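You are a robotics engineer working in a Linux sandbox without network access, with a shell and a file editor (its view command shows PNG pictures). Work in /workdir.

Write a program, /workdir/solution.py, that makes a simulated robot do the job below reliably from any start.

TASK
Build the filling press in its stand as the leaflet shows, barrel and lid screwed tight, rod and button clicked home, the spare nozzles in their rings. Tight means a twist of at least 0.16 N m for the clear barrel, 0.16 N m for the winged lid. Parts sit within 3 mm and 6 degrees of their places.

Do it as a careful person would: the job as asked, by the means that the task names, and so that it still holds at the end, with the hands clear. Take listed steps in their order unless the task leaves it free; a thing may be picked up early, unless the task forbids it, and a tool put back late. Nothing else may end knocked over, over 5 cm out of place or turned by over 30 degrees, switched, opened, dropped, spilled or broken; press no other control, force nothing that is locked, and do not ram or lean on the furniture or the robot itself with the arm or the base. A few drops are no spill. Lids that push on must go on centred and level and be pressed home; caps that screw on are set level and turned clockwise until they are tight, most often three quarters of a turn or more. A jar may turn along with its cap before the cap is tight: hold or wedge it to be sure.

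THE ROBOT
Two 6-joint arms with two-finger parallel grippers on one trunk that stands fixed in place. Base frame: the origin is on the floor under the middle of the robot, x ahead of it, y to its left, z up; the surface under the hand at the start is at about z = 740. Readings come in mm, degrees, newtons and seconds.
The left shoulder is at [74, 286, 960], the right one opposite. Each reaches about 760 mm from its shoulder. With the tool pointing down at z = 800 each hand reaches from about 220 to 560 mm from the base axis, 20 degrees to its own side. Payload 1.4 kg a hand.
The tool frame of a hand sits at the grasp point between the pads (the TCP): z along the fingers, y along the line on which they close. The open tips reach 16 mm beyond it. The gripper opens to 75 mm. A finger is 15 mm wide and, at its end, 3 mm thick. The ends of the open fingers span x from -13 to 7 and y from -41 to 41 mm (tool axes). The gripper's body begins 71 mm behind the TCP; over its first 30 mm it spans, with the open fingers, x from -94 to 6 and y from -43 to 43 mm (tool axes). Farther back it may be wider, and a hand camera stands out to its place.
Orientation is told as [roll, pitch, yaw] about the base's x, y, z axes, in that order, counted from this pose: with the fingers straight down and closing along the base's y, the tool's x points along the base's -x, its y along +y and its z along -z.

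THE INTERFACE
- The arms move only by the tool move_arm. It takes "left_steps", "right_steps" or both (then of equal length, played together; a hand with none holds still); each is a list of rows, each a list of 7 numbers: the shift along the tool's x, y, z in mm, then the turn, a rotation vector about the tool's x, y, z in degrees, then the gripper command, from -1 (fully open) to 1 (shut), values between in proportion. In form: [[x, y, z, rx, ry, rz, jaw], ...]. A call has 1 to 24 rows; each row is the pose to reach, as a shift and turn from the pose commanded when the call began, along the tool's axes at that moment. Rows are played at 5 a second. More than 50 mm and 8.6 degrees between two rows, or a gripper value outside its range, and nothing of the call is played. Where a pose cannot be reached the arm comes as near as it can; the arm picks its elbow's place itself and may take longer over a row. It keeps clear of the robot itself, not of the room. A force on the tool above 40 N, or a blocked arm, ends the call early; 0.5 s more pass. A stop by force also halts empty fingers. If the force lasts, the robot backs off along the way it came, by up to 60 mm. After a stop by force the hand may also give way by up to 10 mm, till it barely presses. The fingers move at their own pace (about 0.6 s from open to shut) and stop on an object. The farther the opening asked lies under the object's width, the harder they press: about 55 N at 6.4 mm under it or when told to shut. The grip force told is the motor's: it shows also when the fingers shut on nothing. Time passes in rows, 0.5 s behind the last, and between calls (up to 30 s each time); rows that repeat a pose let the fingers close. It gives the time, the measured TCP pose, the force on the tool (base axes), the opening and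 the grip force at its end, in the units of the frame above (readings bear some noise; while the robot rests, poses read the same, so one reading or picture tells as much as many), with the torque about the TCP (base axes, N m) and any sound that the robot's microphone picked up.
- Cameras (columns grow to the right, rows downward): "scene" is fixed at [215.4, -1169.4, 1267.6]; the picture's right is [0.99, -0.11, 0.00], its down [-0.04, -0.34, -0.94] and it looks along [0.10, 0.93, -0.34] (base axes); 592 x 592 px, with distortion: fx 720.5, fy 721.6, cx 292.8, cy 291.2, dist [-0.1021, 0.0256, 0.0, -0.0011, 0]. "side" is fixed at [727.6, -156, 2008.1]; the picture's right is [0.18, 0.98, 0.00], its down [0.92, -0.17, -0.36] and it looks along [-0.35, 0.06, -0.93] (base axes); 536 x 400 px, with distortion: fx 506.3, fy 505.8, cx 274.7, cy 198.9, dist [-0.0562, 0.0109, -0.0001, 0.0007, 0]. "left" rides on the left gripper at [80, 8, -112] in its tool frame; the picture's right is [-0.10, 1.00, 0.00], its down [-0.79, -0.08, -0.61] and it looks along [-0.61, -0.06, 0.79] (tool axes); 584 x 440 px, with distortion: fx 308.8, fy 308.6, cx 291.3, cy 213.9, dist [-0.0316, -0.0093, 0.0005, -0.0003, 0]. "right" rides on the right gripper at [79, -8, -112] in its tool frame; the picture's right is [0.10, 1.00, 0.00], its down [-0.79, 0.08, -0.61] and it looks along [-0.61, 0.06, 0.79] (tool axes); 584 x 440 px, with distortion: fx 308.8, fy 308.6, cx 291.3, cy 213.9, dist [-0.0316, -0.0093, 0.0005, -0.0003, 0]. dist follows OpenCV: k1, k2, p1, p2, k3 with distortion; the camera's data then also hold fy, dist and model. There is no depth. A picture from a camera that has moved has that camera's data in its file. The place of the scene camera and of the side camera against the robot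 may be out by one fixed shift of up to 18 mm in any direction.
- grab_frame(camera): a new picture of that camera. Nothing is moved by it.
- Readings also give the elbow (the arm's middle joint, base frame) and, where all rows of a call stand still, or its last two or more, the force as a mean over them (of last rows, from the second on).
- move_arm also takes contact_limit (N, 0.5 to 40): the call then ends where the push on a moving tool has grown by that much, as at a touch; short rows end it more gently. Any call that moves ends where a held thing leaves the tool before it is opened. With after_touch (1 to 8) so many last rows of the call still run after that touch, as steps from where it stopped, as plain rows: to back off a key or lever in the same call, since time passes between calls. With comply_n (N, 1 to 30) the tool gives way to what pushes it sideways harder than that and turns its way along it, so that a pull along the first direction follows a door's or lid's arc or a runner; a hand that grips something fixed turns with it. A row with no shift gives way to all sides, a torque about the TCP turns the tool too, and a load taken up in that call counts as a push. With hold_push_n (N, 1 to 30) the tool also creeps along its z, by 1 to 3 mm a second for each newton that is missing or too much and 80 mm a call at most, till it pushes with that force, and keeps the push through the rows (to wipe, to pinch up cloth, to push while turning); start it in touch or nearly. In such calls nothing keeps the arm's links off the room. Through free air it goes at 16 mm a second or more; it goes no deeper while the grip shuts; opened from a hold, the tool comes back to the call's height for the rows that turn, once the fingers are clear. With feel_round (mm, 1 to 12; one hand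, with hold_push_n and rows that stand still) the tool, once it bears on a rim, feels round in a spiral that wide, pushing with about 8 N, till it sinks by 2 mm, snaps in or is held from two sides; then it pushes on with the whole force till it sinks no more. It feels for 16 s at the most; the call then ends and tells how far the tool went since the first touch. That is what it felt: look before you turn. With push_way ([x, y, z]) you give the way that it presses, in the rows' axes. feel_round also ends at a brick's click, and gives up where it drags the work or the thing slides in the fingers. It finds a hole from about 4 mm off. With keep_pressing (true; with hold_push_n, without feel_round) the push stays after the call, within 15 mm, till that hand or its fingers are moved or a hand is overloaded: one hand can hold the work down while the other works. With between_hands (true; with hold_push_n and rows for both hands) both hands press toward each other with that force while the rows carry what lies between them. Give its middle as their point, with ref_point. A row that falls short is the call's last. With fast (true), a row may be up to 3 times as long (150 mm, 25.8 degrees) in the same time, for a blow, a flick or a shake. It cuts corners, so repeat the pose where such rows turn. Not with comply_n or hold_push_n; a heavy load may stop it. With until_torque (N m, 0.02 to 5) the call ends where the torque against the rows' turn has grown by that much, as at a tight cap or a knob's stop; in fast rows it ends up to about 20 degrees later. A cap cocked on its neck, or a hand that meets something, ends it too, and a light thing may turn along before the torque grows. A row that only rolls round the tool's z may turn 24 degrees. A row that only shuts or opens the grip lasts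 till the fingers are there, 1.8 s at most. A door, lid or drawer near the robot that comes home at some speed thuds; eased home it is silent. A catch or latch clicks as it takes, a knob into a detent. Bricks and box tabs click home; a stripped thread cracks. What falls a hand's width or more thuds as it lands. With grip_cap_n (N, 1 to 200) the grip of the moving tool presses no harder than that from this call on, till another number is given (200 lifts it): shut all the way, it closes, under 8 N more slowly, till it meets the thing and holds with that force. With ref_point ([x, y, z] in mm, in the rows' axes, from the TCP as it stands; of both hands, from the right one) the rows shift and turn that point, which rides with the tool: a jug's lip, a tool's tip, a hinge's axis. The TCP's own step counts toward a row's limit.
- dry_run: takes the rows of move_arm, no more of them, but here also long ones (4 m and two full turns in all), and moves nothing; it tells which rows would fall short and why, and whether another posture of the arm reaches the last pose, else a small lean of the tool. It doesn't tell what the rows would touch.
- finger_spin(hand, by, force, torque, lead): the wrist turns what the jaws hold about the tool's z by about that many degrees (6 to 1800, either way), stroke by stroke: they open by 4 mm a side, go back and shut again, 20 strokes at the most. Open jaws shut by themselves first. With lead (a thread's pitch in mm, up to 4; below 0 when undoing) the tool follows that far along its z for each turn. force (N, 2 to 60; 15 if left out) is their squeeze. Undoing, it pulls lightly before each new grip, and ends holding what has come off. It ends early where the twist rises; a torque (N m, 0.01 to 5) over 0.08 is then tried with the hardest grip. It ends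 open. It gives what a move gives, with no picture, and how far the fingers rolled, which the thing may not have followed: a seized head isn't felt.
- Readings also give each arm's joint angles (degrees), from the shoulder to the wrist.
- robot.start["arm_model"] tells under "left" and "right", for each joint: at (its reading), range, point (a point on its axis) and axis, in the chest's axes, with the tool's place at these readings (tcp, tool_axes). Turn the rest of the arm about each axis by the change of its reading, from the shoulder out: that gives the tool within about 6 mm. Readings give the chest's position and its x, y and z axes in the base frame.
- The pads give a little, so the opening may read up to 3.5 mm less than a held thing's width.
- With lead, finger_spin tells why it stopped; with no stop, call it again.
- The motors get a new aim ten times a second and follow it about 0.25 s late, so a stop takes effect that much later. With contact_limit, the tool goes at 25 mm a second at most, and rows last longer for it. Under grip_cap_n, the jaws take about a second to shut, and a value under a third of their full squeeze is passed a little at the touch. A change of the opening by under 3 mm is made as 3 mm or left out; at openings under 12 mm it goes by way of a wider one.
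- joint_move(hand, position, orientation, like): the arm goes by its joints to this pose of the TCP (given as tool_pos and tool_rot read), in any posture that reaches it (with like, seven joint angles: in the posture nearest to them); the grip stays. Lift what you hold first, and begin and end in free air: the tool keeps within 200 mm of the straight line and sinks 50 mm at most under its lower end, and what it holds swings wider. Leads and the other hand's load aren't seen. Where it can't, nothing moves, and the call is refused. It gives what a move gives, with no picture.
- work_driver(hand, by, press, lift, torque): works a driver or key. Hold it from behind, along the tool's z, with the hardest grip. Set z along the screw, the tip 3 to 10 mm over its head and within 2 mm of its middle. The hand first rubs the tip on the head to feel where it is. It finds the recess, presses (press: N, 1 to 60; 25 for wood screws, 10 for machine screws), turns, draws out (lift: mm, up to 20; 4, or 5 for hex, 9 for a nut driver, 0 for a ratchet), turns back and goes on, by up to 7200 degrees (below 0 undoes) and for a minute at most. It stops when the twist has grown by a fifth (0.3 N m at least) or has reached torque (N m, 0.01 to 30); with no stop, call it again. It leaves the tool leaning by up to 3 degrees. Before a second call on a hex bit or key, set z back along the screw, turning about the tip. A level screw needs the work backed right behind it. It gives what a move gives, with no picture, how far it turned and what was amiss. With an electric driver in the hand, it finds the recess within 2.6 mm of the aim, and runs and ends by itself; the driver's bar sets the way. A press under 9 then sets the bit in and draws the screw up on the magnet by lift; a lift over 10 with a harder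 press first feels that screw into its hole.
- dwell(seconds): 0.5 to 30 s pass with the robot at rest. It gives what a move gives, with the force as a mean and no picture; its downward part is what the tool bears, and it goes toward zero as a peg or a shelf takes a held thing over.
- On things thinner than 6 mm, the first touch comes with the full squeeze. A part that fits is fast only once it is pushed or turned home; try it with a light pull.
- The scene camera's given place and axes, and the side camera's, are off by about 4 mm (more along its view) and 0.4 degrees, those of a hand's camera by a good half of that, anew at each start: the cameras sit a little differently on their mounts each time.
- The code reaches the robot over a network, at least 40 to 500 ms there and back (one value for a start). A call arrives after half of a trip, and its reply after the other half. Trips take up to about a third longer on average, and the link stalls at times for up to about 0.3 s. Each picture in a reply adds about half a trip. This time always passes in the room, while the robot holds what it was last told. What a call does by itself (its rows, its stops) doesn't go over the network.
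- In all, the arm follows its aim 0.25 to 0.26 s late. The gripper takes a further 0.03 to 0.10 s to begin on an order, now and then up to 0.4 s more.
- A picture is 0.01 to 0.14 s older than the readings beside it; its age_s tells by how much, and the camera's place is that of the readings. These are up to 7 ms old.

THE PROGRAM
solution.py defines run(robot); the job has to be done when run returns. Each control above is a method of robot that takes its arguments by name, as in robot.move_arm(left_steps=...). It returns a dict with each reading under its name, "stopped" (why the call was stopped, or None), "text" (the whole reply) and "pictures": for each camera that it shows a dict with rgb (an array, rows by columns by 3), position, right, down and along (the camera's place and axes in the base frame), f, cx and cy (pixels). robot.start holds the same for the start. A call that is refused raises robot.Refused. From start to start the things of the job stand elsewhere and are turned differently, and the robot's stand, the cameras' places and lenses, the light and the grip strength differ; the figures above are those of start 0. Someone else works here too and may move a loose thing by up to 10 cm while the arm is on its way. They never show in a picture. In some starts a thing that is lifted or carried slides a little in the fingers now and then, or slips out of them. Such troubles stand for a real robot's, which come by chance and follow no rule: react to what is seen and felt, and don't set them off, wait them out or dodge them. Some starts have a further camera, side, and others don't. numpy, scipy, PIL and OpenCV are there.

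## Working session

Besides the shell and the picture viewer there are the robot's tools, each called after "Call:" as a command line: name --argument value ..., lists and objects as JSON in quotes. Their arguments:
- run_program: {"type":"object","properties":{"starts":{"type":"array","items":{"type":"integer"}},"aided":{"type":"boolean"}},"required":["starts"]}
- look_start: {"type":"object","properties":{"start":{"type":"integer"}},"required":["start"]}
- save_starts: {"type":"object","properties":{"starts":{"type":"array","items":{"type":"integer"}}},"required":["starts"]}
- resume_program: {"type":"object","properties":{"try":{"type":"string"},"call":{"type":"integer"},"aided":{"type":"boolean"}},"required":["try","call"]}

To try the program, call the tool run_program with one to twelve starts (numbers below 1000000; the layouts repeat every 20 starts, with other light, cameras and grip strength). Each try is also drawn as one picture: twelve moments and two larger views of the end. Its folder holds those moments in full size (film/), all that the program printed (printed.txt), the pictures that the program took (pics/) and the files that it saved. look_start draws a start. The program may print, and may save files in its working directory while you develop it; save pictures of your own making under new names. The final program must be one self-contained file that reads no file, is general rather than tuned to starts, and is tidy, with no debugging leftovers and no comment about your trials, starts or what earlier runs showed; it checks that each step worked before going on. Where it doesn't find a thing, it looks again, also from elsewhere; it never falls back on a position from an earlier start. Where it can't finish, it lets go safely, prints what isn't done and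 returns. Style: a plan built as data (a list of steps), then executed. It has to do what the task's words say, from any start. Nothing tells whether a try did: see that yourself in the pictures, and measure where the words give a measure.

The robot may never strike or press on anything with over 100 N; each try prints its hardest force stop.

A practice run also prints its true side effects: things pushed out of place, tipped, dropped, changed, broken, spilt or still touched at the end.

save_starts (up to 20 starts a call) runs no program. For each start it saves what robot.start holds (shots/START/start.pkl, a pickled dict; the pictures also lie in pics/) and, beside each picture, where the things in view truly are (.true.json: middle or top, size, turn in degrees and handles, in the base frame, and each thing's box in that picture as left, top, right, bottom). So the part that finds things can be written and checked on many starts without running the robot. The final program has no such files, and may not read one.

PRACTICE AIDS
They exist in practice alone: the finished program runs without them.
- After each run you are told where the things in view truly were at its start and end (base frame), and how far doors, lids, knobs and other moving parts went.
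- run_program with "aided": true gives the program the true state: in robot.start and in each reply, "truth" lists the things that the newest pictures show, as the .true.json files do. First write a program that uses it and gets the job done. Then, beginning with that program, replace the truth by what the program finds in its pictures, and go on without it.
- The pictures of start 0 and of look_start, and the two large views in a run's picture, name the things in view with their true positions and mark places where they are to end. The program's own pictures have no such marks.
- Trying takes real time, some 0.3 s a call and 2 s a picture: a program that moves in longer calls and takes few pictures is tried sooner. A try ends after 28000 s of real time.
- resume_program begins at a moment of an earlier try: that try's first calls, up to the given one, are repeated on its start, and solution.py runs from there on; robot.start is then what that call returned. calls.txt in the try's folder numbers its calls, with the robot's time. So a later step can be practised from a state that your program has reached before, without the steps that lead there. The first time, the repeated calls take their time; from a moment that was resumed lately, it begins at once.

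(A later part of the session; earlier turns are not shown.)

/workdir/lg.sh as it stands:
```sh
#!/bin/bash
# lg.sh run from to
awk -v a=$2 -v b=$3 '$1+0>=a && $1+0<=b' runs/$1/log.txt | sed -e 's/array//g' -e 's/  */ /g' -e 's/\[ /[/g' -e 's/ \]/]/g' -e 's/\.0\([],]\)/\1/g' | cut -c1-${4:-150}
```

Call:
run_program --starts '[75,77,79,80,81,82,83]' --aided true

```text
start 75: the program ran to its end; ended at 2065 s after 1220 calls; force stops 0; side effects: none; picture: runs/065_start75/film.png
truly, at the start (base frame, mm): press stand middle [575.0, -33.0, 765.0], turned -94.0 degrees; nozzle ring middle [496.0, 125.0, 747.0], turned 52.0 degrees; pink nozzle middle [485.0, -49.0, 759.0], turned 117.0 degrees; yellow nozzle middle [486.0, 232.0, 759.0], turned 22.0 degrees; green nozzle middle [432.0, -93.0, 759.0], turned 22.0 degrees; piston middle [357.0, -110.0, 751.0], turned 56.0 degrees; clear barrel middle [609.0, -234.0, 760.0], turned -49.0 degrees; plunger rod middle [322.0, -29.0, 798.0], turned -83.0 degrees; winged lid middle [389.0, -245.0, 751.0], turned -76.0 degrees; thumb button middle [439.0, 7.0, 752.0], turned 168.0 degrees; crank handle middle [297.0, 410.0, 756.0], turned -90.0 degrees; rubber chuck middle [297.0, 475.0, 750.0], turned -90.0 degrees; small wheel middle [377.0, 475.0, 754.0], turned -90.0 degrees; green felt pen middle [397.0, 364.0, 758.0], turned -90.0 degrees; pen rest middle [397.0, 359.0, 749.0], turned -90.0 degrees; drive wheel middle [352.0, 570.0, 753.0], turned -90.0 degrees
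truly, at the end (base frame, mm): press stand middle [574.0, -33.0, 765.0], turned -95.0 degrees; nozzle ring middle [577.0, 7.0, 791.0], turned 25.0 degrees; pink nozzle middle [569.0, -93.0, 779.0], turned 140.0 degrees; yellow nozzle middle [577.0, 6.0, 782.0], turned -52.0 degrees; green nozzle middle [573.0, -52.0, 779.0], turned 15.0 degrees; piston middle [577.0, 6.0, 812.0], turned -5.0 degrees; clear barrel middle [577.0, 7.0, 837.0], turned 177.0 degrees; plunger rod middle [577.0, 6.0, 867.0], turned -56.0 degrees; winged lid middle [577.0, 7.0, 888.0], turned -93.0 degrees; thumb button middle [577.0, 6.0, 924.0], turned 149.0 degrees; crank handle middle [297.0, 410.0, 756.0], turned -90.0 degrees; rubber chuck middle [297.0, 475.0, 750.0], turned -90.0 degrees; small wheel middle [377.0, 475.0, 754.0], turned -90.0 degrees; drive wheel middle [352.0, 570.0, 753.0], turned -90.0 degrees; green felt pen middle [397.0, 364.0, 758.0], turned -90.0 degrees; pen rest middle [397.0, 359.0, 749.0], turned -90.0 degrees
barrel: the fingers did not get round the barrel
The filling press is built.
calls 1220 real 1323 cpu 154 MB 459

start 77: the program ran to its end; ended at 1596 s after 965 calls; force stops 0; side effects: none; picture: runs/065_start77/film.png
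truly, at the start (base frame, mm): press stand middle [515.0, -19.0, 765.0], turned -90.0 degrees; nozzle ring middle [332.0, -71.0, 747.0], turned -94.0 degrees; pink nozzle middle [227.0, -52.0, 759.0], turned -85.0 degrees; yellow nozzle middle [332.0, 58.0, 759.0], turned -108.0 degrees; green nozzle middle [334.0, 148.0, 759.0], turned -130.0 degrees; piston middle [366.0, -301.0, 751.0], turned -79.0 degrees; clear barrel middle [495.0, -267.0, 760.0], turned 59.0 degrees; plunger rod middle [272.0, -1.0, 798.0], turned -90.0 degrees; winged lid middle [283.0, -169.0, 751.0], turned -97.0 degrees; thumb button middle [357.0, 3.0, 752.0], turned -179.0 degrees; drying block middle [272.0, 65.0, 756.0], turned -90.0 degrees; green felt pen middle [347.0, 364.0, 758.0], turned -90.0 degrees; pen rest middle [347.0, 359.0, 749.0], turned -90.0 degrees; leaflet middle [693.0, -42.0, 873.0], turned -86.0 degrees; thumb nut middle [422.0, 370.0, 747.0], turned -90.0 degrees; crank handle middle [247.0, 410.0, 756.0], turned -90.0 degrees
truly, at the end (base frame, mm): press stand middle [515.0, -19.0, 765.0], turned -91.0 degrees; nozzle ring middle [515.0, 21.0, 791.0], turned -94.0 degrees; pink nozzle middle [513.0, -79.0, 779.0], turned -116.0 degrees; yellow nozzle middle [516.0, 20.0, 782.0], turned -109.0 degrees; green nozzle middle [514.0, -38.0, 779.0], turned -178.0 degrees; piston middle [515.0, 21.0, 812.0], turned -106.0 degrees; clear barrel middle [515.0, 21.0, 837.0], turned -94.0 degrees; plunger rod middle [515.0, 21.0, 867.0], turned -50.0 degrees; winged lid middle [515.0, 21.0, 888.0], turned -91.0 degrees; thumb button middle [515.0, 21.0, 924.0], turned -165.0 degrees; crank handle middle [247.0, 410.0, 756.0], turned -90.0 degrees; rubber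 chuck middle [247.0, 475.0, 750.0], turned -90.0 degrees; thumb nut middle [422.0, 370.0, 747.0], turned -90.0 degrees; white boiled egg middle [252.0, 655.0, 773.0], turned -90.0 degrees; striper base middle [456.0, 530.0, 798.0], turned -90.0 degrees; purple pen holder middle [490.0, 365.0, 782.0], turned -90.0 degrees
The filling press is built.
calls 965 real 1106 cpu 131 MB 454

start 79: the program ran to its end; ended at 1624 s after 902 calls; force stops 0; side effects: none; picture: runs/065_start79/film.png
truly, at the start (base frame, mm): press stand middle [457.0, -29.0, 765.0], turned -95.0 degrees; nozzle ring middle [314.0, -94.0, 747.0], turned 59.0 degrees; pink nozzle middle [402.0, 99.0, 759.0], turned 136.0 degrees; yellow nozzle middle [430.0, 172.0, 759.0], turned -152.0 degrees; green nozzle middle [381.0, 244.0, 759.0], turned -154.0 degrees; piston middle [366.0, 32.0, 751.0], turned 170.0 degrees; clear barrel middle [415.0, -218.0, 760.0], turned 143.0 degrees; plunger rod middle [272.0, 49.0, 798.0], turned -90.0 degrees; winged lid middle [273.0, -243.0, 751.0], turned -19.0 degrees; thumb button middle [326.0, 255.0, 752.0], turned 93.0 degrees; drying block middle [272.0, 115.0, 756.0], turned -90.0 degrees; green felt pen middle [347.0, 414.0, 758.0], turned -90.0 degrees; pen rest middle [347.0, 409.0, 749.0], turned -90.0 degrees; thumb nut middle [422.0, 420.0, 747.0], turned -90.0 degrees; purple pen holder middle [490.0, 415.0, 782.0], turned -90.0 degrees; crank handle middle [247.0, 460.0, 756.0], turned -90.0 degrees
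truly, at the end (base frame, mm): press stand middle [457.0, -29.0, 765.0], turned -96.0 degrees; nozzle ring middle [461.0, 11.0, 791.0], turned 21.0 degrees; pink nozzle middle [450.0, -90.0, 779.0], turned 142.0 degrees; yellow nozzle middle [461.0, 10.0, 782.0], turned 157.0 degrees; green nozzle middle [454.0, -48.0, 779.0], turned 168.0 degrees; piston middle [461.0, 11.0, 812.0], turned 130.0 degrees; clear barrel middle [461.0, 11.0, 837.0], turned -111.0 degrees; plunger rod middle [461.0, 11.0, 867.0], turned -144.0 degrees; winged lid middle [461.0, 11.0, 888.0], turned 83.0 degrees; thumb button middle [461.0, 11.0, 924.0], turned -22.0 degrees; crank handle middle [247.0, 460.0, 756.0], turned -90.0 degrees; green felt pen middle [347.0, 414.0, 758.0], turned -90.0 degrees; rubber chuck middle [247.0, 525.0, 750.0], turned -90.0 degrees; small wheel middle [327.0, 525.0, 754.0], turned -90.0 degrees; pen rest middle [347.0, 409.0, 749.0], turned -90.0 degrees; thumb nut middle [422.0, 420.0, 747.0], turned -90.0 degrees
The filling press is built.
calls 902 real 1124 cpu 124 MB 457

start 80: the program ran to its end; ended at 1331 s after 700 calls; force stops 0; side effects: none; picture: runs/065_start80/film.png
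truly, at the start (base frame, mm): press stand middle [446.0, -48.0, 765.0], turned 84.0 degrees; nozzle ring middle [353.0, -226.0, 747.0], turned -128.0 degrees; pink nozzle middle [250.0, 192.0, 759.0], turned -4.0 degrees; yellow nozzle middle [358.0, 189.0, 759.0], turned 24.0 degrees; green nozzle middle [426.0, 105.0, 759.0], turned -93.0 degrees; piston middle [510.0, -185.0, 751.0], turned -85.0 degrees; clear barrel middle [517.0, -280.0, 760.0], turned -174.0 degrees; plunger rod middle [227.0, -50.0, 798.0], turned -103.0 degrees; winged lid middle [230.0, -279.0, 751.0], turned 124.0 degrees; thumb button middle [329.0, -7.0, 752.0], turned 128.0 degrees; drying block middle [242.0, 14.0, 756.0], turned -103.0 degrees; green felt pen middle [347.0, 364.0, 758.0], turned -90.0 degrees; pen rest middle [347.0, 359.0, 749.0], turned -90.0 degrees; crank handle middle [247.0, 410.0, 756.0], turned -90.0 degrees; thumb nut middle [422.0, 370.0, 747.0], turned -90.0 degrees; purple pen holder middle [490.0, 365.0, 782.0], turned -90.0 degrees
truly, at the end (base frame, mm): press stand middle [446.0, -48.0, 765.0], turned 84.0 degrees; nozzle ring middle [442.0, -88.0, 791.0], turned -99.0 degrees; pink nozzle middle [452.0, 13.0, 779.0], turned 126.0 degrees; yellow nozzle middle [441.0, -88.0, 782.0], turned 8.0 degrees; green nozzle middle [447.0, -29.0, 779.0], turned -98.0 degrees; piston middle [442.0, -88.0, 812.0], turned -102.0 degrees; clear barrel middle [442.0, -88.0, 837.0], turned -7.0 degrees; plunger rod middle [442.0, -88.0, 867.0], turned -98.0 degrees; winged lid middle [442.0, -88.0, 888.0], turned -96.0 degrees; thumb button middle [442.0, -88.0, 924.0], turned 92.0 degrees; crank handle middle [247.0, 410.0, 756.0], turned -90.0 degrees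; rubber chuck middle [247.0, 475.0, 750.0], turned -90.0 degrees; small wheel middle [327.0, 475.0, 754.0], turned -90.0 degrees; green felt pen middle [347.0, 364.0, 758.0], turned -90.0 degrees; drive wheel middle [302.0, 570.0, 753.0], turned -90.0 degrees; pen rest middle [347.0, 359.0, 749.0], turned -90.0 degrees
barrel: the right arm did not get there: stopped in row 7 (right hand): the held thing left the tool; the commanded pose is now the measured one
The filling press is built.
calls 700 real 911 cpu 112 MB 464

start 81: the program ran to its end; ended at 1083 s after 627 calls; force stops 0; side effects: none; picture: runs/065_start81/film.png
truly, at the start (base frame, mm): press stand middle [489.0, 44.0, 765.0], turned 75.0 degrees; nozzle ring middle [265.0, -79.0, 747.0], turned -45.0 degrees; pink nozzle middle [379.0, 206.0, 759.0], turned 13.0 degrees; yellow nozzle middle [351.0, -82.0, 759.0], turned 92.0 degrees; green nozzle middle [368.0, 17.0, 759.0], turned -1.0 degrees; piston middle [378.0, 103.0, 751.0], turned -94.0 degrees; clear barrel middle [504.0, -146.0, 760.0], turned -110.0 degrees; plunger rod middle [242.0, 30.0, 798.0], turned -88.0 degrees; winged lid middle [364.0, -193.0, 751.0], turned -114.0 degrees; thumb button middle [524.0, 228.0, 752.0], turned 157.0 degrees; drying block middle [240.0, 96.0, 756.0], turned -88.0 degrees; green felt pen middle [347.0, 414.0, 758.0], turned -90.0 degrees; pen rest middle [347.0, 409.0, 749.0], turned -90.0 degrees; thumb nut middle [422.0, 420.0, 747.0], turned -90.0 degrees; purple pen holder middle [490.0, 415.0, 782.0], turned -90.0 degrees; crank handle middle [247.0, 460.0, 756.0], turned -90.0 degrees
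truly, at the end (base frame, mm): press stand middle [490.0, 44.0, 765.0], turned 73.0 degrees; nozzle ring middle [479.0, 6.0, 791.0], turned -110.0 degrees; pink nozzle middle [507.0, 102.0, 779.0], turned 74.0 degrees; yellow nozzle middle [479.0, 6.0, 782.0], turned 83.0 degrees; green nozzle middle [495.0, 62.0, 779.0], turned 13.0 degrees; piston middle [479.0, 6.0, 812.0], turned -107.0 degrees; clear barrel middle [479.0, 6.0, 837.0], turned -18.0 degrees; plunger rod middle [479.0, 6.0, 867.0], turned -20.0 degrees; winged lid middle [479.0, 6.0, 888.0], turned -109.0 degrees; thumb button middle [479.0, 6.0, 924.0], turned 126.0 degrees; crank handle middle [247.0, 460.0, 756.0], turned -90.0 degrees; green felt pen middle [347.0, 414.0, 758.0], turned -90.0 degrees; rubber chuck middle [247.0, 525.0, 750.0], turned -90.0 degrees; small wheel middle [327.0, 525.0, 754.0], turned -90.0 degrees; pen rest middle [347.0, 409.0, 749.0], turned -90.0 degrees; thumb nut middle [422.0, 420.0, 747.0], turned -90.0 degrees
The filling press is built.
calls 627 real 821 cpu 104 MB 457

start 82: the program ran to its end; ended at 686 s after 418 calls; force stops 0; side effects: fp yellow on the floor; picture: runs/065_start82/film.png
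truly, at the start (base frame, mm): press stand middle [477.0, -115.0, 765.0], turned -90.0 degrees; nozzle ring middle [382.0, -239.0, 747.0], turned 82.0 degrees; pink nozzle middle [347.0, 40.0, 759.0], turned 14.0 degrees; yellow nozzle middle [215.0, 86.0, 750.0], turned 124.0 degrees; green nozzle middle [347.0, 175.0, 759.0], turned -47.0 degrees; piston middle [437.0, 70.0, 751.0], turned -75.0 degrees; clear barrel middle [357.0, -118.0, 760.0], turned 148.0 degrees; plunger rod middle [279.0, -31.0, 798.0], turned -84.0 degrees; winged lid middle [233.0, -320.0, 751.0], turned -61.0 degrees; thumb button middle [577.0, -86.0, 752.0], turned -132.0 degrees; drying block middle [273.0, 35.0, 756.0], turned -84.0 degrees; green felt pen middle [347.0, 314.0, 758.0], turned -90.0 degrees; pen rest middle [347.0, 309.0, 749.0], turned -90.0 degrees; crank handle middle [247.0, 360.0, 756.0], turned -90.0 degrees; thumb nut middle [422.0, 320.0, 747.0], turned -90.0 degrees; purple pen holder middle [490.0, 315.0, 782.0], turned -90.0 degrees
truly, at the end (base frame, mm): press stand middle [477.0, -115.0, 765.0], turned -90.0 degrees; nozzle ring middle [477.0, -76.0, 791.0], turned 150.0 degrees; pink nozzle middle [476.0, -176.0, 779.0], turned 27.0 degrees; green nozzle middle [477.0, -134.0, 779.0], turned -76.0 degrees; piston middle [437.0, 70.0, 751.0], turned -75.0 degrees; clear barrel middle [357.0, -118.0, 760.0], turned 148.0 degrees; plunger rod middle [279.0, -31.0, 798.0], turned -84.0 degrees; winged lid middle [233.0, -320.0, 751.0], turned -61.0 degrees; thumb button middle [577.0, -86.0, 752.0], turned -132.0 degrees; rubber chuck middle [247.0, 425.0, 750.0], turned -90.0 degrees; small wheel middle [327.0, 425.0, 754.0], turned -90.0 degrees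; crank handle middle [247.0, 360.0, 756.0], turned -90.0 degrees; drive wheel middle [302.0, 520.0, 753.0], turned -90.0 degrees; white boiled egg middle [252.0, 605.0, 773.0], turned -90.0 degrees; green felt pen middle [347.0, 314.0, 758.0], turned -90.0 degrees; wooden ring middle [252.0, 605.0, 746.0], turned -90.0 degrees
yellow nozzle: the right arm did not get there: stopped in row 3 (right hand): the held thing left the tool; the commanded pose is now the measured one
yellow nozzle: the right arm did not get there: stopped in row 2 (right hand): the held thing left the tool; the commanded pose is now the measured one
yellow nozzle: the fingers missed the yellow nozzle
yellow nozzle: the yellow nozzle is nowhere to be seen
yellow nozzle: the yellow nozzle is nowhere to be seen
CRASH SystemExit('same trouble again')
calls 418 real 526 cpu 116 MB 468

start 83: the program ran to its end; ended at 1133 s after 686 calls; force stops 0; side effects: none; picture: runs/065_start83/film.png
truly, at the start (base frame, mm): press stand middle [516.0, 73.0, 765.0], turned -107.0 degrees; nozzle ring middle [451.0, -144.0, 747.0], turned -158.0 degrees; pink nozzle middle [272.0, -19.0, 759.0], turned -70.0 degrees; yellow nozzle middle [347.0, 10.0, 759.0], turned -174.0 degrees; green nozzle middle [298.0, -84.0, 759.0], turned -71.0 degrees; piston middle [479.0, -266.0, 751.0], turned -138.0 degrees; clear barrel middle [618.0, -199.0, 760.0], turned -172.0 degrees; plunger rod middle [337.0, 81.0, 798.0], turned -77.0 degrees; winged lid middle [312.0, -178.0, 751.0], turned 71.0 degrees; thumb button middle [455.0, 234.0, 752.0], turned -120.0 degrees; drying block middle [323.0, 145.0, 756.0], turned -77.0 degrees; green felt pen middle [397.0, 414.0, 758.0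], turned -90.0 degrees; pen rest middle [397.0, 409.0, 749.0], turned -90.0 degrees
truly, at the end (base frame, mm): press stand middle [516.0, 74.0, 765.0], turned -108.0 degrees; nozzle ring middle [528.0, 112.0, 791.0], turned -170.0 degrees; pink nozzle middle [498.0, 15.0, 779.0], turned -88.0 degrees; yellow nozzle middle [528.0, 111.0, 782.0], turned -155.0 degrees; green nozzle middle [509.0, 55.0, 779.0], turned -45.0 degrees; piston middle [528.0, 112.0, 812.0], turned -59.0 degrees; clear barrel middle [528.0, 112.0, 837.0], turned 9.0 degrees; plunger rod middle [528.0, 112.0, 867.0], turned -52.0 degrees; winged lid middle [528.0, 112.0, 888.0], turned 71.0 degrees; thumb button middle [528.0, 112.0, 924.0], turned -138.0 degrees; crank handle middle [297.0, 460.0, 756.0], turned -90.0 degrees; rubber chuck middle [297.0, 525.0, 750.0], turned -90.0 degrees; green felt pen middle [397.0, 414.0, 758.0], turned -90.0 degrees; small wheel middle [377.0, 525.0, 754.0], turned -90.0 degrees; pen rest middle [397.0, 409.0, 749.0], turned -90.0 degrees; drive wheel middle [352.0, 620.0, 753.0], turned -90.0 degrees
The filling press is built.
calls 686 real 838 cpu 105 MB 456
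```

```bash
cd /workdir && n=$(grep -n "===== set_in yellow" runs/065_start82/log.txt | cut -d: -f2 | cut -d' ' -f1); ./lg.sh 065_start82 $n 420 190 | head -70
```

```text
153 measure stand 0.91 320 [0.14 0.08 -0.72 0.11 0.11 0.14] 0.91
153 check ring 0.92 335 [0.34 -0.27 -0.67 0.13 0.52 -0.09]
153 truth ([477, -76, 791], [784, 799], 150, 0)
153 ===== set_in yellow nozzle
154 >> every row is in reach
154 take yellow nozzle right tilt 77 4 False [233.16 94.49 744.06] None
158 measure yellow nozzle 0.88 130 [2.45 -0.25 3.51 -0.01 0.04 0.49] 0.88
163 >> stopped in row 3 (right hand): the held thing left the tool; the commanded pose is now the measured one
163 TROUBLE the right arm did not get there: stopped in row 3 (right hand): the held thing left the tool; the commanded pose is now the measured one
165 >> stopped in row 2 (right hand): the held thing left the tool; the commanded pose is now the measured one
165 TROUBLE the right arm did not get there: stopped in row 2 (right hand): the held thing left the tool; the commanded pose is now the measured one
173 >> left hand would fall short: row 8 (row 8: the arm would meet the robot's body; short by 47.0 mm and 0.0 degrees; no clear posture reaches the last pose from here; it does with the too
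174 >> left hand would fall short: row 8 (row 8: the arm would meet the robot's body; short by 13.0 mm and 0.0 degrees; no clear posture reaches the last pose from here; it does with the too
175 >> every row is in reach
175 take yellow nozzle right tilt 81 4 False [235.61 94.25 744.06] None
180 measure yellow nozzle 0.48 161 [-11.31 -4.02 8.82 -0.01 0.01 -17.49] 0.33
201 locate yellow nozzle 6
201 find yellow nozzle [0.71 0.4 0.35] [0.71 0.45 0.42] (([194.64, 91.28, 750.87]), 69) ([193, 87, 750], [728, 773], 127, 69) lift 4
202 >> right hand would fall short: row 8 (row 8: the arm would meet the robot's body; short by 5.0 mm and 0.0 degrees; no clear posture reaches the last pose from here; it does with the too
203 >> right hand would fall short: row 7, 8 (row 7: the arm would meet the robot's body; short by 9.0 mm and 1.0 degrees; no clear posture reaches the last pose from here; it does with the 
205 >> left hand would fall short: row 7, 8 (row 7: the arm would meet the robot's body; short by 6.0 mm and 2.0 degrees; no clear posture reaches the last pose from here; it does with the t
206 >> left hand would fall short: row 7 (row 7: the arm would meet the robot's body; short by 6.0 mm and 1.0 degrees; another posture of the arm reaches the last pose)
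207 >> right hand would fall short: row 7, 8 (row 7: the arm would meet the robot's body; short by 8.0 mm and 1.0 degrees; no clear posture reaches the last pose from here; it does with the 
208 >> left hand would fall short: row 7, 8 (row 7: the arm would meet the robot's body; short by 16.0 mm and 4.0 degrees; no clear posture reaches the last pose from here; it does with the 
209 >> left hand would fall short: row 7, 8 (row 7: the arm would meet the robot's body; short by 14.0 mm and 4.0 degrees; no clear posture reaches the last pose from here; it does with the 
210 >> right hand would fall short: row 8 (row 8: the arm would meet the robot's body; short by 25.0 mm and 0.0 degrees; no clear posture reaches the last pose from here)
211 >> left hand would fall short: row 7, 8 (row 7: the arm would meet the robot's body; short by 16.0 mm and 4.0 degrees; no clear posture reaches the last pose from here; it does with the 
212 >> left hand would fall short: row 7, 8 (row 7: the arm would meet the robot's body; short by 14.0 mm and 4.0 degrees; no clear posture reaches the last pose from here; it does with the 
213 >> every row is in reach
213 take yellow nozzle right tilt 69 4 False [211.8 86.78 744.06] None
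218 measure yellow nozzle 0.74 160 [2.96 -1.7 4.86 0.01 0.02 0.68] 0.74
224 >> heard: thud, thud
224 grip [-0.14 0.14 -0.38] [-0.34 0.65 1.72] 0.0
224 TROUBLE the fingers missed the yellow nozzle
244 locate yellow nozzle 4
244 find yellow nozzle [0.42 0.35 0.33] [0.41 0.36 0.31] None ([532, 622, 11], [-12, 34], 145, 69) None
318 locate yellow nozzle 24
318 find yellow nozzle [0.36 0.33 0.33] [0.36 0.35 0.34] None ([532, 622, 11], [-12, 34], 145, 69) None
318 TROUBLE the yellow nozzle is nowhere to be seen
324 >> every row is in reach
324 take yellow nozzle right tilt 66 6 False [214.26 84.06 749.38] None
329 measure yellow nozzle 0.38 162 [-0.23 -1.86 0.01 -0. -0. -0.81] 0.38
344 locate yellow nozzle 4
344 find yellow nozzle [0.33 0.29 0.11] [0.42 0.38 0.29] None ([532, 622, 11], [-12, 34], 145, 69) None
418 locate yellow nozzle 24
418 find yellow nozzle [0.35 0.23 0.21] [0.38 0.35 0.35] None ([532, 622, 11], [-12, 34], 145, 69) None
418 TROUBLE the yellow nozzle is nowhere to be seen
418 Traceback (most recent call last):
```

View /workdir/runs/065_start82/film.png

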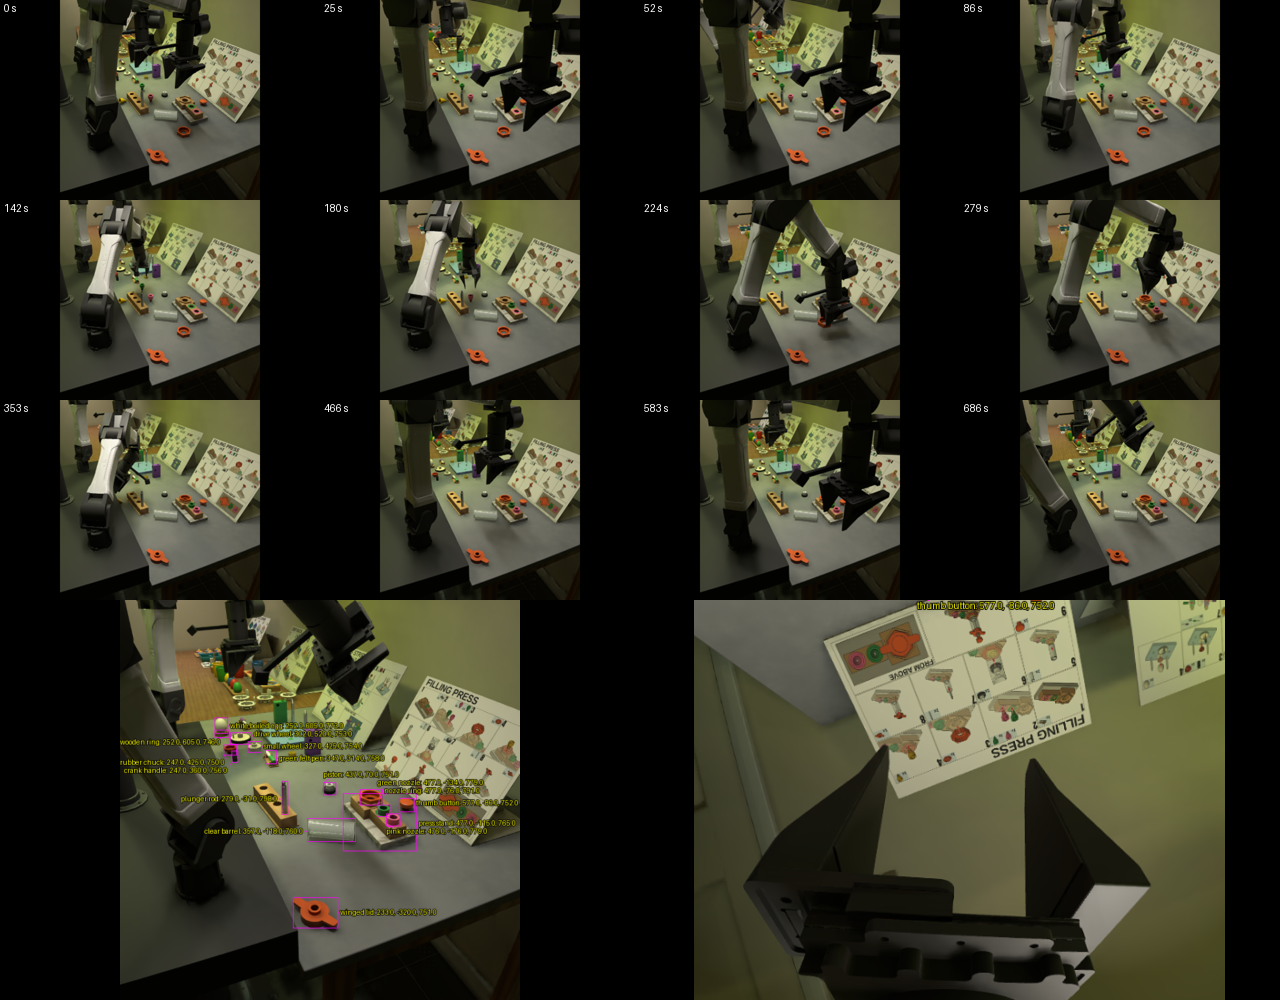

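```bash
cd /workdir && cat src/g_space.py
```

```text
# ---------------------------------------------------------------- keeping clear, and choosing grasps

GRIP_POINT = np.array([1.0, 0, 10])  # where a held part's axis passes between the pads
FINGERTIP, FINGER_ENDS = np.array([1.0, 0, 15]), np.array([(-5.0, 0, 15), (7, 0, 15)])
FINGER_BALLS = np.array([(x, r, z, r) for z, r, xs in ((13.5, 1.8, (-3.5, 1, 5.5)), (5, 2.6, (-8, -2, 4.5)), (-8, 4, (-17, -7, 3)),
                                                       (-22, 6.5, (-26, -12, 1)), (-38, 10, (-35, -18, -2)), (-55, 13, (-45, -24, -4)))
                         for x in xs])
BODY_BALLS = np.array([(x, y, -84, 23) for x in (-76, -44, -12) for y in (-28, 0, 28)] +
                      [(-44, 0, -120, 45), (-44, 0, -166, 48), (20, 0, -115, 18), (50, 0, -115, 18), (80, 0, -112, 28)])
TRUNK = [box((-300, 168), (-600, 600), (0, 872)),
         *[prism([(arm_base(side) + turn_z(a)[:, 0] * 72)[:2] for a in range(15, 360, 30)], 0, 1000) for side in SIDES]]
OTHER_ARM = {side: box((0, 420), (-s * 330, -s * 700), (960, 1400)) for side, s in SIDES.items()}
TILTS = (-75, -60, -45, -30, -15, 0, 8, 15, 22, 30, 37, 45, 52, 60, 70, 90)
REGRASP_EFFORT = 2.0
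DRAG = 80.0
JOINT_RESERVE, JOINT_SPARE = np.array([8, 8, 2, 1.5, 9, 3]), np.array([8, 8, 36, 10, 12, 8])


def stack(poses):
    return Pose([p.pos for p in poses], [p.rot for p in poses])


def column(points):
    """The room that the points take up, down to below the table."""
    return Hull(np.r_[points, points * [1, 1, 0]])


def hand_balls(opening, load=None):
    """Rows of centre and radius, in the tool's frame, that cover the hand and what it holds."""
    balls = [BODY_BALLS, *[(FINGER_BALLS + [0, opening / 2, 0, 0]) * [1, s, 1, 1] for s in (-1, 1)]]
    if load:
        corners, middle = load.thing.shape.corners, load.thing.shape.centre[2]
        points = np.concatenate([corners + (middle - corners[:, 2:]) * Z * k for k in (0, 0.35, 0.7)])
        balls.append(np.c_[load.pose(points), np.zeros(len(points))])
    return np.concatenate(balls)


def clearance(tools, balls, obstacles, fingertips_low=False, floor=TABLE):
    """For each of a stack of tool poses, the least distance from the obstacles and the floor."""
    points = tools.pos[:, None] + balls[:, :3] @ tools.rot.transpose(0, 2, 1)
    gaps = points[..., 2] - floor + fingertips_low * np.select([balls[:, 2] > -10, balls[:, 0] < -60], [30, -8])
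    low, high = points.min((0, 1)) - 70, points.max((0, 1)) + 70
    for hull in obstacles:
        if (hull.corners.max(0) > low).all() and (hull.corners.min(0) < high).all():
            gaps = np.minimum(gaps, hull.distance(points))
    return (gaps - balls[:, 3]).min(1)


def reach_effort(arm, tools, spare):
    """How awkward each of a stack of tool poses is for the joints; infinite out of reach."""
    q = inverse(arm.side, tools) - arm.calibration.joint_error(arm.side, np.array([0, 35, 70, 50, 90, 0.0]))
    margins = joint_margins(q)
    effort = 3 * np.exp(-np.maximum(margins, 0) / 6).sum(-1) + ((q[..., 4] - 90) / 50) ** 2 + (q[..., 5] / 120) ** 2
    effort += 8 * spare * (np.clip(1 - (margins - JOINT_RESERVE) / JOINT_SPARE, 0, 1) ** 2).sum(-1)
    return np.where((margins > JOINT_RESERVE).all(-1), effort, np.inf)


def pose_effort(arm, tools, rise, balls, obstacles, spare, least_gap):
    """The same with the way up from each pose, and with how near the hand comes to the obstacles."""
    effort = np.maximum(reach_effort(arm, tools, spare), reach_effort(arm, tools.shifted(Z * rise), spare))
    within = np.isfinite(effort)
    if within.any():
        tools = Pose(tools.pos[within], tools.rot[within])
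        gap, from_trunk = clearance(tools, balls, obstacles, fingertips_low=True), clearance(tools, balls, TRUNK, floor=0)
        effort[within] += np.where(gap > least_gap, 5 * np.exp(-gap.clip(least_gap) / 5) + 4 * np.exp(-abs(from_trunk) / 12), np.inf)
    return effort


def route(arm, goal, obstacles):
    """Joint angles to pass through on a clear way to the goal, over the things and if need be nearer to the shoulder."""
    balls = hand_balls(arm.width, arm.load)

    def gaps(qs):
        return clearance(stack([arm.calibration.tool(arm.side, q) for q in qs]), balls, obstacles)

    def retreats(q):
        tool = arm.calibration.tool(arm.side, q)
        inward = unit((arm_base(arm.side) - tool.pos) * [1, 1, 0])
        options = [arm.reading_for(tool.shifted(Z * up + inward * back)) for up in (40, 80, 130, 180) for back in (0, 0.5 * up, -0.4 * up)]
        options += [q - [0, angle, 0, 0, 0, 0] for angle in (6, 12, 20, 30)]
        return [q, *np.clip(options, JOINT_MIN + 3, JOINT_MAX - 3)]

    def clear(first, last, *least):
        way = [first, *arm.between(first, last, 15)]
        return (gaps(way) > np.linspace(*least, len(way))).all()

    for wanted in (25.0, 10.0, 5.0):
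        ends = []
        for q, gap in zip((arm.q, goal), gaps([arm.q, goal])):
            least = min(gap - 3, wanted)
            ends.append([via for via in retreats(q) if gaps([via])[0] > wanted and clear(q, via, least, least)])
        pairs = sorted(itertools.product(*ends), key=lambda p: length(p[0] - arm.q) + length(p[1] - p[0]) + length(goal - p[1]))
        for first, last in pairs:
            if clear(first, last, wanted - 3, wanted - 3):
                return [first, last, goal]
    raise NoWay(f"the {arm.side} arm finds no clear way")


def grasp_pose(hold, spin, tilt):
    """The tool's pose on a part."""
    axes = tool_axes(spin, tilt)
    below = -((FINGER_ENDS - GRIP_POINT) @ axes[2]).min()
    return Pose(Z * hold.fingertips, turn_x(180 * hold.from_below)) * Pose(Z * below - axes @ GRIP_POINT, axes)


@functools.cache
def grasp_poses(hold, spins):
    return stack([grasp_pose(hold, spin, tilt) for tilt in TILTS for spin in spins])


def upright(pose):
    return pose.axis[2] > 0.9


def end_for_end(shape, pose):
    return pose * Pose(Z * shape.high[2], turn_y(180))


def resting(shape, yaw, lean, point=np.zeros(3)):
    """The pose in which the shape touches the table, its middle over the point and its axis leaning toward the yaw."""
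    rot = turn_z(yaw) @ turn_y(lean)
    return Pose([*(point - rot @ shape.centre)[:2], TABLE - (shape.corners @ rot[2]).min()], rot)


def settled(thing, pose):
    """The nearest pose in which the thing rests on the table."""
    lean = min(thing.leans, key=lambda lean: abs(angle_between(pose.axis, Z) - lean))
    yaw = bearing(pose.axis) if lean % 180 else pose.yaw + lean
    return resting(thing.shape, yaw, lean, pose(thing.shape.centre))


@dataclass
class Load:
    thing: Thing
    hold: Hold
    pose: Pose     # in the tool's frame
    gripped: Pose  # the same as the fingers took it, or after it last slid


@dataclass
class Site:
    """Where a part is taken from or brought to."""
    pose: Pose
    rise: float = 50.0    # how far the hand comes and goes straight up
    touching: tuple = ()  # things that the fingers may come close to
    play: float = 20.0    # how much wider than the part the fingers open
    lean_effort: float = 0.5
    turn_step: int = 360  # the part may come there turned by any multiple of this
    swing: tuple = (0,)   # the clockwise turns that the hand must be able to give it there
    askew_effort: float = 0.0  # for any turn but a half or a whole one

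    def opening(self, hold):
        return min(hold.width + min(self.play, hold.play), OPEN)

    @property
    def turns(self):
        return np.arange(0, 360, self.turn_step)

    def weigh(self, efforts):
        """For each of the turns, which run along the last axis: the greatest effort within the swing about it."""
        steps = range(min(self.swing) // self.turn_step, max(self.swing) // self.turn_step + 1)
        return np.max([np.roll(efforts, k, -1) for k in steps], 0) + self.askew_effort * (self.turns % 180 > 0)


@dataclass
class Grasp:
    arm: Arm
    hold: Hold
    pose: Pose  # of the tool, in the part's frame
    site: Site

    @property
    def tool(self):
        return self.site.pose * self.pose

    @property
    def rise(self):
        return max(self.site.rise, self.hold.rise)

    @property
    def opening(self):
        return self.site.opening(self.hold)


def placings(load, site):
    """The tool poses that have the load at the site."""
    turns = site.turns if upright(site.pose) else [-bearing(load.pose.rot[1, [1, 0]] * [1, -1]) + half for half in (0, 180)]
    return [site.pose * Pose(rot=turn_z(turn)) * load.pose.inverse for turn in turns]


def nearest_placing(arm, site):
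    return min(placings(arm.load, site), key=lambda tool: length(tool.step_to(arm.tool)[3:]))


class Space:
    """What stands on the table, and how the hands get at it."""

    def __init__(self, things, arms):
        self.things, self.arms, self.rooms = things, arms, {}
        self.leaflets, self.known_table = [], None
        self.failures = []  # the grasps that did not work
        self.beyond = box((0, 1000), (-1000, 1000), (0, TABLE + 120))

    def note_table(self):
        """The table is known wherever a thing of the kit has stood. To the left of that, other people's things may stand."""
        points = [t.pose(t.shape.corners) for t in self.things.values() if t.pose]
        if self.known_table:
            points.append(self.known_table.corners[self.known_table.hull.vertices])
        self.known_table = column(np.concatenate(points))
        self.beyond = box((0, 1000), (self.known_table.corners[:, 1].max() + 45, 1000), (0, TABLE + 110))

    def room(self, thing):
        if self.rooms.get(thing, [None])[0] is not thing.pose:
            self.rooms[thing] = thing.pose, [column(thing.pose(solid.corners)) for solid in thing.shape.solids]
        return self.rooms[thing][1]

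    def obstacles(self, arm=None, without=()):
        hulls = [*TRUNK, self.beyond, *self.leaflets] + [h for t in self.things.values() if t.pose and t not in without for h in self.room(t)]
        return hulls + [OTHER_ARM[arm.side]] if arm else hulls

    def efforts(self, arm, thing, hold, tools, site, spare=True):
        """How awkward each of a stack of tool poses at the site is; spare leaves room for what a closer look may change."""
        balls, obstacles = hand_balls(site.opening(hold)), self.obstacles(arm, (thing, *site.touching))
        effort = pose_effort(arm, tools, max(site.rise, hold.rise), balls, obstacles, spare, -1.5 if hold.loose else 2.0 * spare)
        lean = np.degrees(np.arccos(np.clip(-tools.rot[:, 2, 2], -1, 1)))
        blind = bool(site.touching) & (tools.rot[:, 2, 0] > 0.2)  # leaning this way, the load hides its hole from the camera
        failed = sum((np.linalg.norm(tools.pos - grasp.tool.pos, axis=1) < 40) & ((tools.rot * grasp.tool.rot).sum((1, 2)) > 2.75)
                     for grasp in self.failures if grasp.arm is arm)
        return effort + site.lean_effort * (lean / 30) ** 2 + hold.effort + 4 * blind + 3 * failed

    def grasps(self, thing, site):
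        """For each arm, hold and tilt: the least effort of such a grasp at the site, and that grasp."""
        efforts, grasps = [], []
        for arm, hold in itertools.product(self.arms.values(), thing.holds):
            spins = hold.spins if abs(site.pose.axis[2]) > 0.9 else (0, 180)
            turned, index = np.unique(np.add.outer(spins, site.turns).ravel() % 360, return_inverse=True)
            effort = self.efforts(arm, thing, hold, site.pose * grasp_poses(hold, tuple(turned)), site).reshape(len(TILTS), -1)
            effort = site.weigh(effort[:, index.reshape(len(spins), -1)]).min(2)
            poses = grasp_poses(hold, spins)
            efforts += list(effort.min(1) + (0 if spins[0] in hold.spins else np.inf))
            grasps += [Grasp(arm, hold, Pose(poses.pos[k], poses.rot[k]), site)
                       for k in effort.argmin(1) + np.arange(len(TILTS)) * len(spins)]
        return np.array(efforts), grasps

    def free_spots(self, thing):
        """Points where the table is known to be there and bare, with room for the thing."""
        points = grid(400, 25) + [450, 0, TABLE]
        points = points[self.known_table.distance(points - Z * 50) < -10]
        gaps = np.min([hull.distance(points - Z * 50) for hull in self.obstacles(without=[thing])], 0)
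        spots = []
        for k in np.argsort(-gaps)[:(gaps > thing.shape.high[0] + 18).sum()]:
            if all(length(points[k] - spot) > 55 for spot, _ in spots):
                spots.append((points[k], gaps[k]))
        return spots

    def waysides(self, thing):
        """Sites where the thing can be put down for a new grasp, upright or lying."""
        sites = []
        for k, (spot, gap) in enumerate(self.free_spots(thing)):
            if thing.stands_well:
                sites.append(Site(resting(thing.shape, 37 * k, 0, spot), turn_step=thing.period or 15))
            if thing.lies_well and gap > thing.shape.radius + 10:
                sites += [Site(resting(thing.shape, 37 * k + yaw, thing.lying_lean, spot)) for yaw in (0, 120, 240)]
        return sites

    def next_carry(self, thing, goal):
        """The grasp and the destination of the first carry on the easiest way to the goal, if there is a way."""
        ends = [thing.pose] if thing.top_known else [thing.pose, end_for_end(thing.shape, thing.pose)]
        takes = [self.grasps(thing, Site(pose)) for pose in ends]
        take = np.array([efforts for efforts, _ in takes])
        sites, leave = [goal], self.grasps(thing, goal)[0][None]
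        onward = leave
        if (take + leave).min() > leave.min() + REGRASP_EFFORT:
            sites += self.waysides(thing)
            leave = np.array([self.grasps(thing, site)[0] for site in sites])
            for _ in range(2):
                remaining = (leave + onward.min(0)).min(1) + REGRASP_EFFORT
                onward = leave + np.r_[0, remaining[1:]][:, None]
        total = take + onward.min(0)
        if np.isinf(total.min()):
            return None, None
        end, kind = np.unravel_index(total.argmin(), total.shape)
        return takes[end][1][kind], sites[onward[:, kind].argmin()]

    def placing(self, arm, site):
        """The best tool pose that has the arm's load at the site, and its effort."""
        tools = placings(arm.load, site)
        efforts = site.weigh(self.efforts(arm, arm.load.thing, arm.load.hold, stack(tools), site, spare=False))
        return tools[efforts.argmin()], efforts.min()

    def best_stroke(self, thing, site, turn, firm):
        """The grasp in which a seated part can best be given a clockwise turn; firm asks for its first hold."""
        spins, best = tuple(range(0, 360, 15)), (0, None)
        steps = int(np.sign(turn)) * np.arange(min(int(abs(turn) / 15) + 2, 14))
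        for arm, hold in itertools.product(self.arms.values(), thing.holds):
            efforts = self.efforts(arm, thing, hold, site.pose * grasp_poses(hold, spins), site).reshape(len(TILTS), -1)
            for (tilt, effort), spin in itertools.product(zip(TILTS, efforts), hold.spins):
                ahead = effort[(spin // 15 - steps) % len(spins)]
                ahead = ahead[np.cumprod(np.isfinite(ahead)) > 0]
                merit = (1 / (6 + ahead[1:] + 100 * firm * hold.effort)).sum() * (1 if arm.parked else 1.3) / (10 + ahead[:1].sum())
                if merit > best[0] and tilt >= 0 and not hold.from_below:
                    best = merit, Grasp(arm, hold, grasp_pose(hold, spin, tilt), site)
        return best[1]

    # ------------------------------------------------------------ parts that no proper grasp suits

    def loose_grasps(self, thing):
        """Pinches in any heading, the easiest first; a part that cannot be taken lying is pinched so that the hand can tip it up."""
        corners, middle = thing.pose(thing.shape.corners), thing.pose(thing.shape.centre)
        options = []
        for arm, heading, bank in itertools.product(self.arms.values(), range(0, 360, 15), (0, -10, 10, -20, 20)):
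            way = turn_z(heading)[:, 1]
            across = (corners - middle) @ way
            hold = Hold(round(np.ptp(across)), round(max(middle[2] - TABLE - 10, 4)), play=14, loose=True)
            if hold.width < OPEN - 10:
                raised = TABLE + abs(np.radians(bank)) * (hold.width + hold.play) / 2
                foot = Pose([*(middle + way * (across.max() + across.min()) / 2)[:2], raised], turn_z(heading) @ turn_x(bank))
                tools = foot * grasp_poses(hold, (0,))
                efforts = self.efforts(arm, thing, hold, tools, Site(foot, lean_effort=0.1)) + (hold.width + abs(bank)) / 3
                if not thing.lies_well:
                    efforts += [min(angle_between(rotation(way * (tilt - end)) @ thing.pose.axis, Z) for end in range(-55, 56, 22)) / 3
                                for tilt in TILTS]
                options += [(effort, Grasp(arm, hold, thing.pose.inverse * Pose(pos, rot), Site(thing.pose)))
                            for effort, pos, rot in zip(efforts, tools.pos, tools.rot) if np.isfinite(effort)]
        return [grasp for _, grasp in sorted(options, key=lambda option: option[0])]

    def letting_down(self, arm):
        """The tool pose, if any, that has the load just over a free spot: upright, or lying so that it can be taken properly."""
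        thing, held = arm.load.thing, arm.load.pose
        axes = np.array([tool_axes(heading, tilt) for tilt in range(-75, 76, 5) for heading in range(0, 360, 30)])
        amiss = abs(np.degrees(np.arccos(np.clip(axes[:, 2] @ held.axis, -1, 1))) - (thing.lying_lean if thing.lies_well else 0))
        headings = [round(bearing(axis) / 30) % 12 for axis in axes @ held.axis]
        feet = np.c_[(axes @ held(thing.shape.centre))[:, :2], (axes[:, 2] @ held(thing.shape.corners).T).min(1)]
        best = np.inf, None
        for spot, gap in self.free_spots(thing)[:8]:
            after = amiss / 3
            if thing.lies_well:
                sites = [Site(resting(thing.shape, yaw, thing.lying_lean, spot)) for yaw in range(0, 360, 30)]
                after = amiss / 12 + np.array([min(self.grasps(thing, site)[0].min(), 15) for site in sites])[headings]
            for drop in (2, 10, 18):
                tools = Pose(spot + Z * drop - feet, axes)
                efforts = self.efforts(arm, thing, arm.load.hold, tools, Site(Pose(spot), lean_effort=0.3), spare=False)
                efforts += after + drop / 4 + 200 / gap
                if efforts.min() < best[0]:
                    best = efforts.min(), Pose(tools.pos[efforts.argmin()], axes[efforts.argmin()])
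        return best[1]

    def best_drag(self, thing):
        """The arm, the pose in which its shut fingertips rest on the part, and the shift that draws it to a better place."""
        corners, middle = thing.pose(thing.shape.corners), thing.pose(thing.shape.centre)
        others, best = self.obstacles(without=[thing]), (np.inf, None)
        axes = np.array([tool_axes(heading, tilt) @ turn_z(roll) for heading in range(0, 360, 10)
                         for tilt in range(0, 66, 5) for roll in (-90, 0, 90)])
        for arm, heading in itertools.product(self.arms.values(), range(0, 360, 20)):
            way = turn_z(heading)[:, 0]
            gaps = [min(hull.distance(corners + way * far).min() for hull in others) for far in np.linspace(0, DRAG, 6)]
            end = middle + way * DRAG
            if min(gaps) < min(gaps[0], 8) - 1 or self.known_table.distance(end * [1, 1, 0] + Z * (TABLE - 50)) > 0:
                continue
            point = np.r_[(middle + way * 0.6 * thing.shape.high[1])[:2], corners[:, 2].max()]
            tools = Pose(point - axes @ FINGERTIP, axes)
            efforts = np.maximum(*(self.efforts(arm, thing, Hold(0, 0, play=0), tools.shifted(way * far), Site(thing.pose, 35))
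                                   for far in (0, DRAG)))
            efforts += abs(length((end - arm_base(arm.side))[:2]) - 400) / 5 - min(gaps[-1], 50) / 5
            if efforts.min() < best[0]:
                best = efforts.min(), (arm, Pose(tools.pos[efforts.argmin()], axes[efforts.argmin()]), way * DRAG)
        return best[1]
```

```bash
cd /workdir && ls -d runs/*_start2 runs/*_start22 runs/*_start42 runs/*_start62 2>/dev/null; for d in runs/*_start2 runs/*_start22 runs/*_start42 runs/*_start62; do [ -f $d/log.txt ] && { echo $d; grep -E "take yellow|find yellow|drag|let down|grip .* 0.0$" $d/log.txt | sed -e 's/array//g' -e 's/  */ /g' | cut -c1-190 | head -8; }; done; ./lg.sh 065_start82 0 100 200 | grep -E "find"; ls runs/065_start82 | grep -E "^v(15[0-9]|1[6-9][0-9]|2[0-4][0-9])"
```

```text
runs/012_start2
runs/034_start2
runs/040_start2
runs/040_start22
runs/043_start2
runs/044_start2
runs/044_start42
runs/061_start62
runs/034_start2
75 find yellow nozzle [0.73 0.47 0.43] (([217.8 , 90.76, 750.87]), 69) ([215.0, 86.0, 750.0], [726.0, 775.0], 124.0, 69)
runs/040_start2
75 find yellow nozzle [0.74 0.47 0.43] (([217.65, 89.72, 750.87]), 69) ([215.0, 86.0, 750.0], [726.0, 775.0], 124.0, 69)
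147 take yellow nozzle right tilt 81 4 False [233.59 94.48 744.06] None
156 take yellow nozzle left tilt 77 4 False [235.27 95.45 744.06] None
169 take yellow nozzle right tilt 81 4 False [238.8 93.61 744.06] None
181 take yellow nozzle left tilt 77 4 False [236.5 94.81 744.06] None
194 take yellow nozzle left tilt 88 4 False [239.14 94. 744.06] None
203 take yellow nozzle right tilt 81 4 False [236.77 93.26 744.06] None
runs/043_start2
runs/044_start2
75 find yellow nozzle [0.74 0.48 0.41] (([217.76, 90.65, 750.87]), 69) ([215.0, 86.0, 750.0], [726.0, 775.0], 124.0, 69)
150 take yellow nozzle right tilt 77 4 False [233.54 95.47 744.06] None
163 let down [373.96 144.85 762.53] 35 lean 71
188 find yellow nozzle [0.84 0.42 0.33] (([374.21, 151.19, 750.87]), 69) ([372.0, 145.0, 751.0], [726.0, 775.0], 32.0, 69)
188 take yellow nozzle right tilt 75 34.5 True [378.61 134.01 744.06] ('relay', ([ 337.68, -262.24, 744.06]), np.False_)
207 take yellow nozzle right tilt 37 26.5 False [ 336.63 -262.9 744.06] to goal
runs/040_start22
75 find yellow nozzle [0.77 0.46 0.4 ] (([217.45, 90.11, 750.87]), 69) ([215.0, 86.0, 750.0], [726.0, 775.0], 124.0, 69)
146 take yellow nozzle right tilt 81 4 False [233.37 94.63 744.06] None
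156 take yellow nozzle left tilt 77 4 False [236.08 95.99 744.06] None
169 take yellow nozzle right tilt 81 4 False [238.46 94.35 744.06] None
182 grip [-1.21 0.69 0.09] [-1.09 -0.3 1.2 ] 0.0
204 find yellow nozzle [0.72 0.44 0.35] (([197.81, 89.33, 750.87]), 69) ([195.0, 86.0, 751.0], [729.0, 773.0], 61.0, 69)
204 take yellow nozzle right tilt 67 4 False [212.43 79.28 744.06] None
216 let down [375.46 142.6 761.99] 45 lean 69
runs/044_start42
75 find yellow nozzle [0.74 0.46 0.41] (([217.6 , 90.36, 750.87]), 69) ([215.0, 86.0, 750.0], [726.0, 775.0], 124.0, 69)
153 take yellow nozzle right tilt 77 4 False [233.74 94.66 744.06] None
165 let down [373.94 145.55 761.7 ] 35 lean 71
190 find yellow nozzle [0.78 0.33 0.32] (([371.91, 156.83, 750.87]), 69) ([370.0, 151.0, 751.0], [726.0, 775.0], 15.0, 69)
190 take yellow nozzle right tilt 75 34.5 True [371.32 139.1 744.06] ('relay', ([ 337.68, -262.24, 744.06]), np.False_)
210 take yellow nozzle right tilt 37 26.5 False [ 335.75 -261.73 744.06] to goal
runs/061_start62
75 find yellow nozzle [0.8 0.46 0.42] [0.62 0.46 0.43] (([218.22, 89.68, 750.87]), 69) ([215.0, 86.0, 750.0], [726.0, 775.0], 124.0, 69) lift 2
195 let down [371.21 146.77 760.95] 25 lean 70
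323 take yellow nozzle right tilt 77 4 False [233.81 94.42 744.06] None
335 let down [373.92 144.38 762.68] 35 lean 71
361 find yellow nozzle [0.85 0.34 0.3 ] (([373.44, 151.83, 750.87]), 69) ([371.0, 147.0, 751.0], [726.0, 775.0], 21.0, 69) lift 1
361 take yellow nozzle right tilt 75 34.5 True [373.92 134.1 744.06] ('relay', ([ 337.68, -262.24, 744.06]), np.False_)
381 take yellow nozzle right tilt 37 26.5 False [ 336.11 -262.16 744.06] to goal
75 find stand [0.83 0.49 0.48] (([482.03, -120.18, 765.]), 1) ([477, -115, 765], [740, 790], -90, 0) lift -7
75 find block [0.84 0.67 0.62] (([275.5 , 39.05, 756.]), 1) ([273, 35, 756], [740, 772], -84, 0) lift -4
75 find ring [0.9 0.68 0.5] (([387.65, -234.1 , 747.5]), 0) ([382, -239, 747], [740, 755], 82, 0) lift -6
75 find lid [0.82 0.41 0.32] (([239.84, -317.35, 751.5]), 0) ([233, -320, 751], [740, 763], -61, 0) lift -4
75 find button [0.91 0.68 0.55] (([581.38, -78.62, 751.5]), 0) ([577, -86, 752], [740, 765], -132, 0) lift -3
75 find piston [0.82 0.51 0.5] (([440.24, 75.4 , 751.35]), 0) ([437, 70, 751], [740, 763], -75, 0) lift -1
75 find barrel [0.83 0.47 0.44] (([361.91, -114.16, 760.55]), 91) ([357, -118, 760], [740, 781], 148, 90) lift -1
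75 find green nozzle [0.92 0.33 0.] (([348.94, 180.33, 759.]), 0) ([347, 175, 759], [740, 778], -47, 0) lift -1
75 find pink nozzle [0.9 0.3 0.28] (([349.81, 45.09, 759.]), 0) ([347, 40, 759], [740, 778], 14, 0) lift -1
75 find yellow nozzle [0.76 0.48 0.43] [0.48 0.42 0.37] (([217.04, 90.31, 750.87]), 69) ([215, 86, 750], [726, 775], 124, 69) lift 2
75 find rod [0.86 0.74 0.68] (([283.57, -26.96, 797.]), 1) ([279, -31, 798], [744, 852], -84, 0) lift 0
v153_check_ring.pkl
v153_measure_stand.pkl
v158_measure_yellow-nozzle.pkl
v180_measure_yellow-nozzle.pkl
v218_measure_yellow-nozzle.pkl
```

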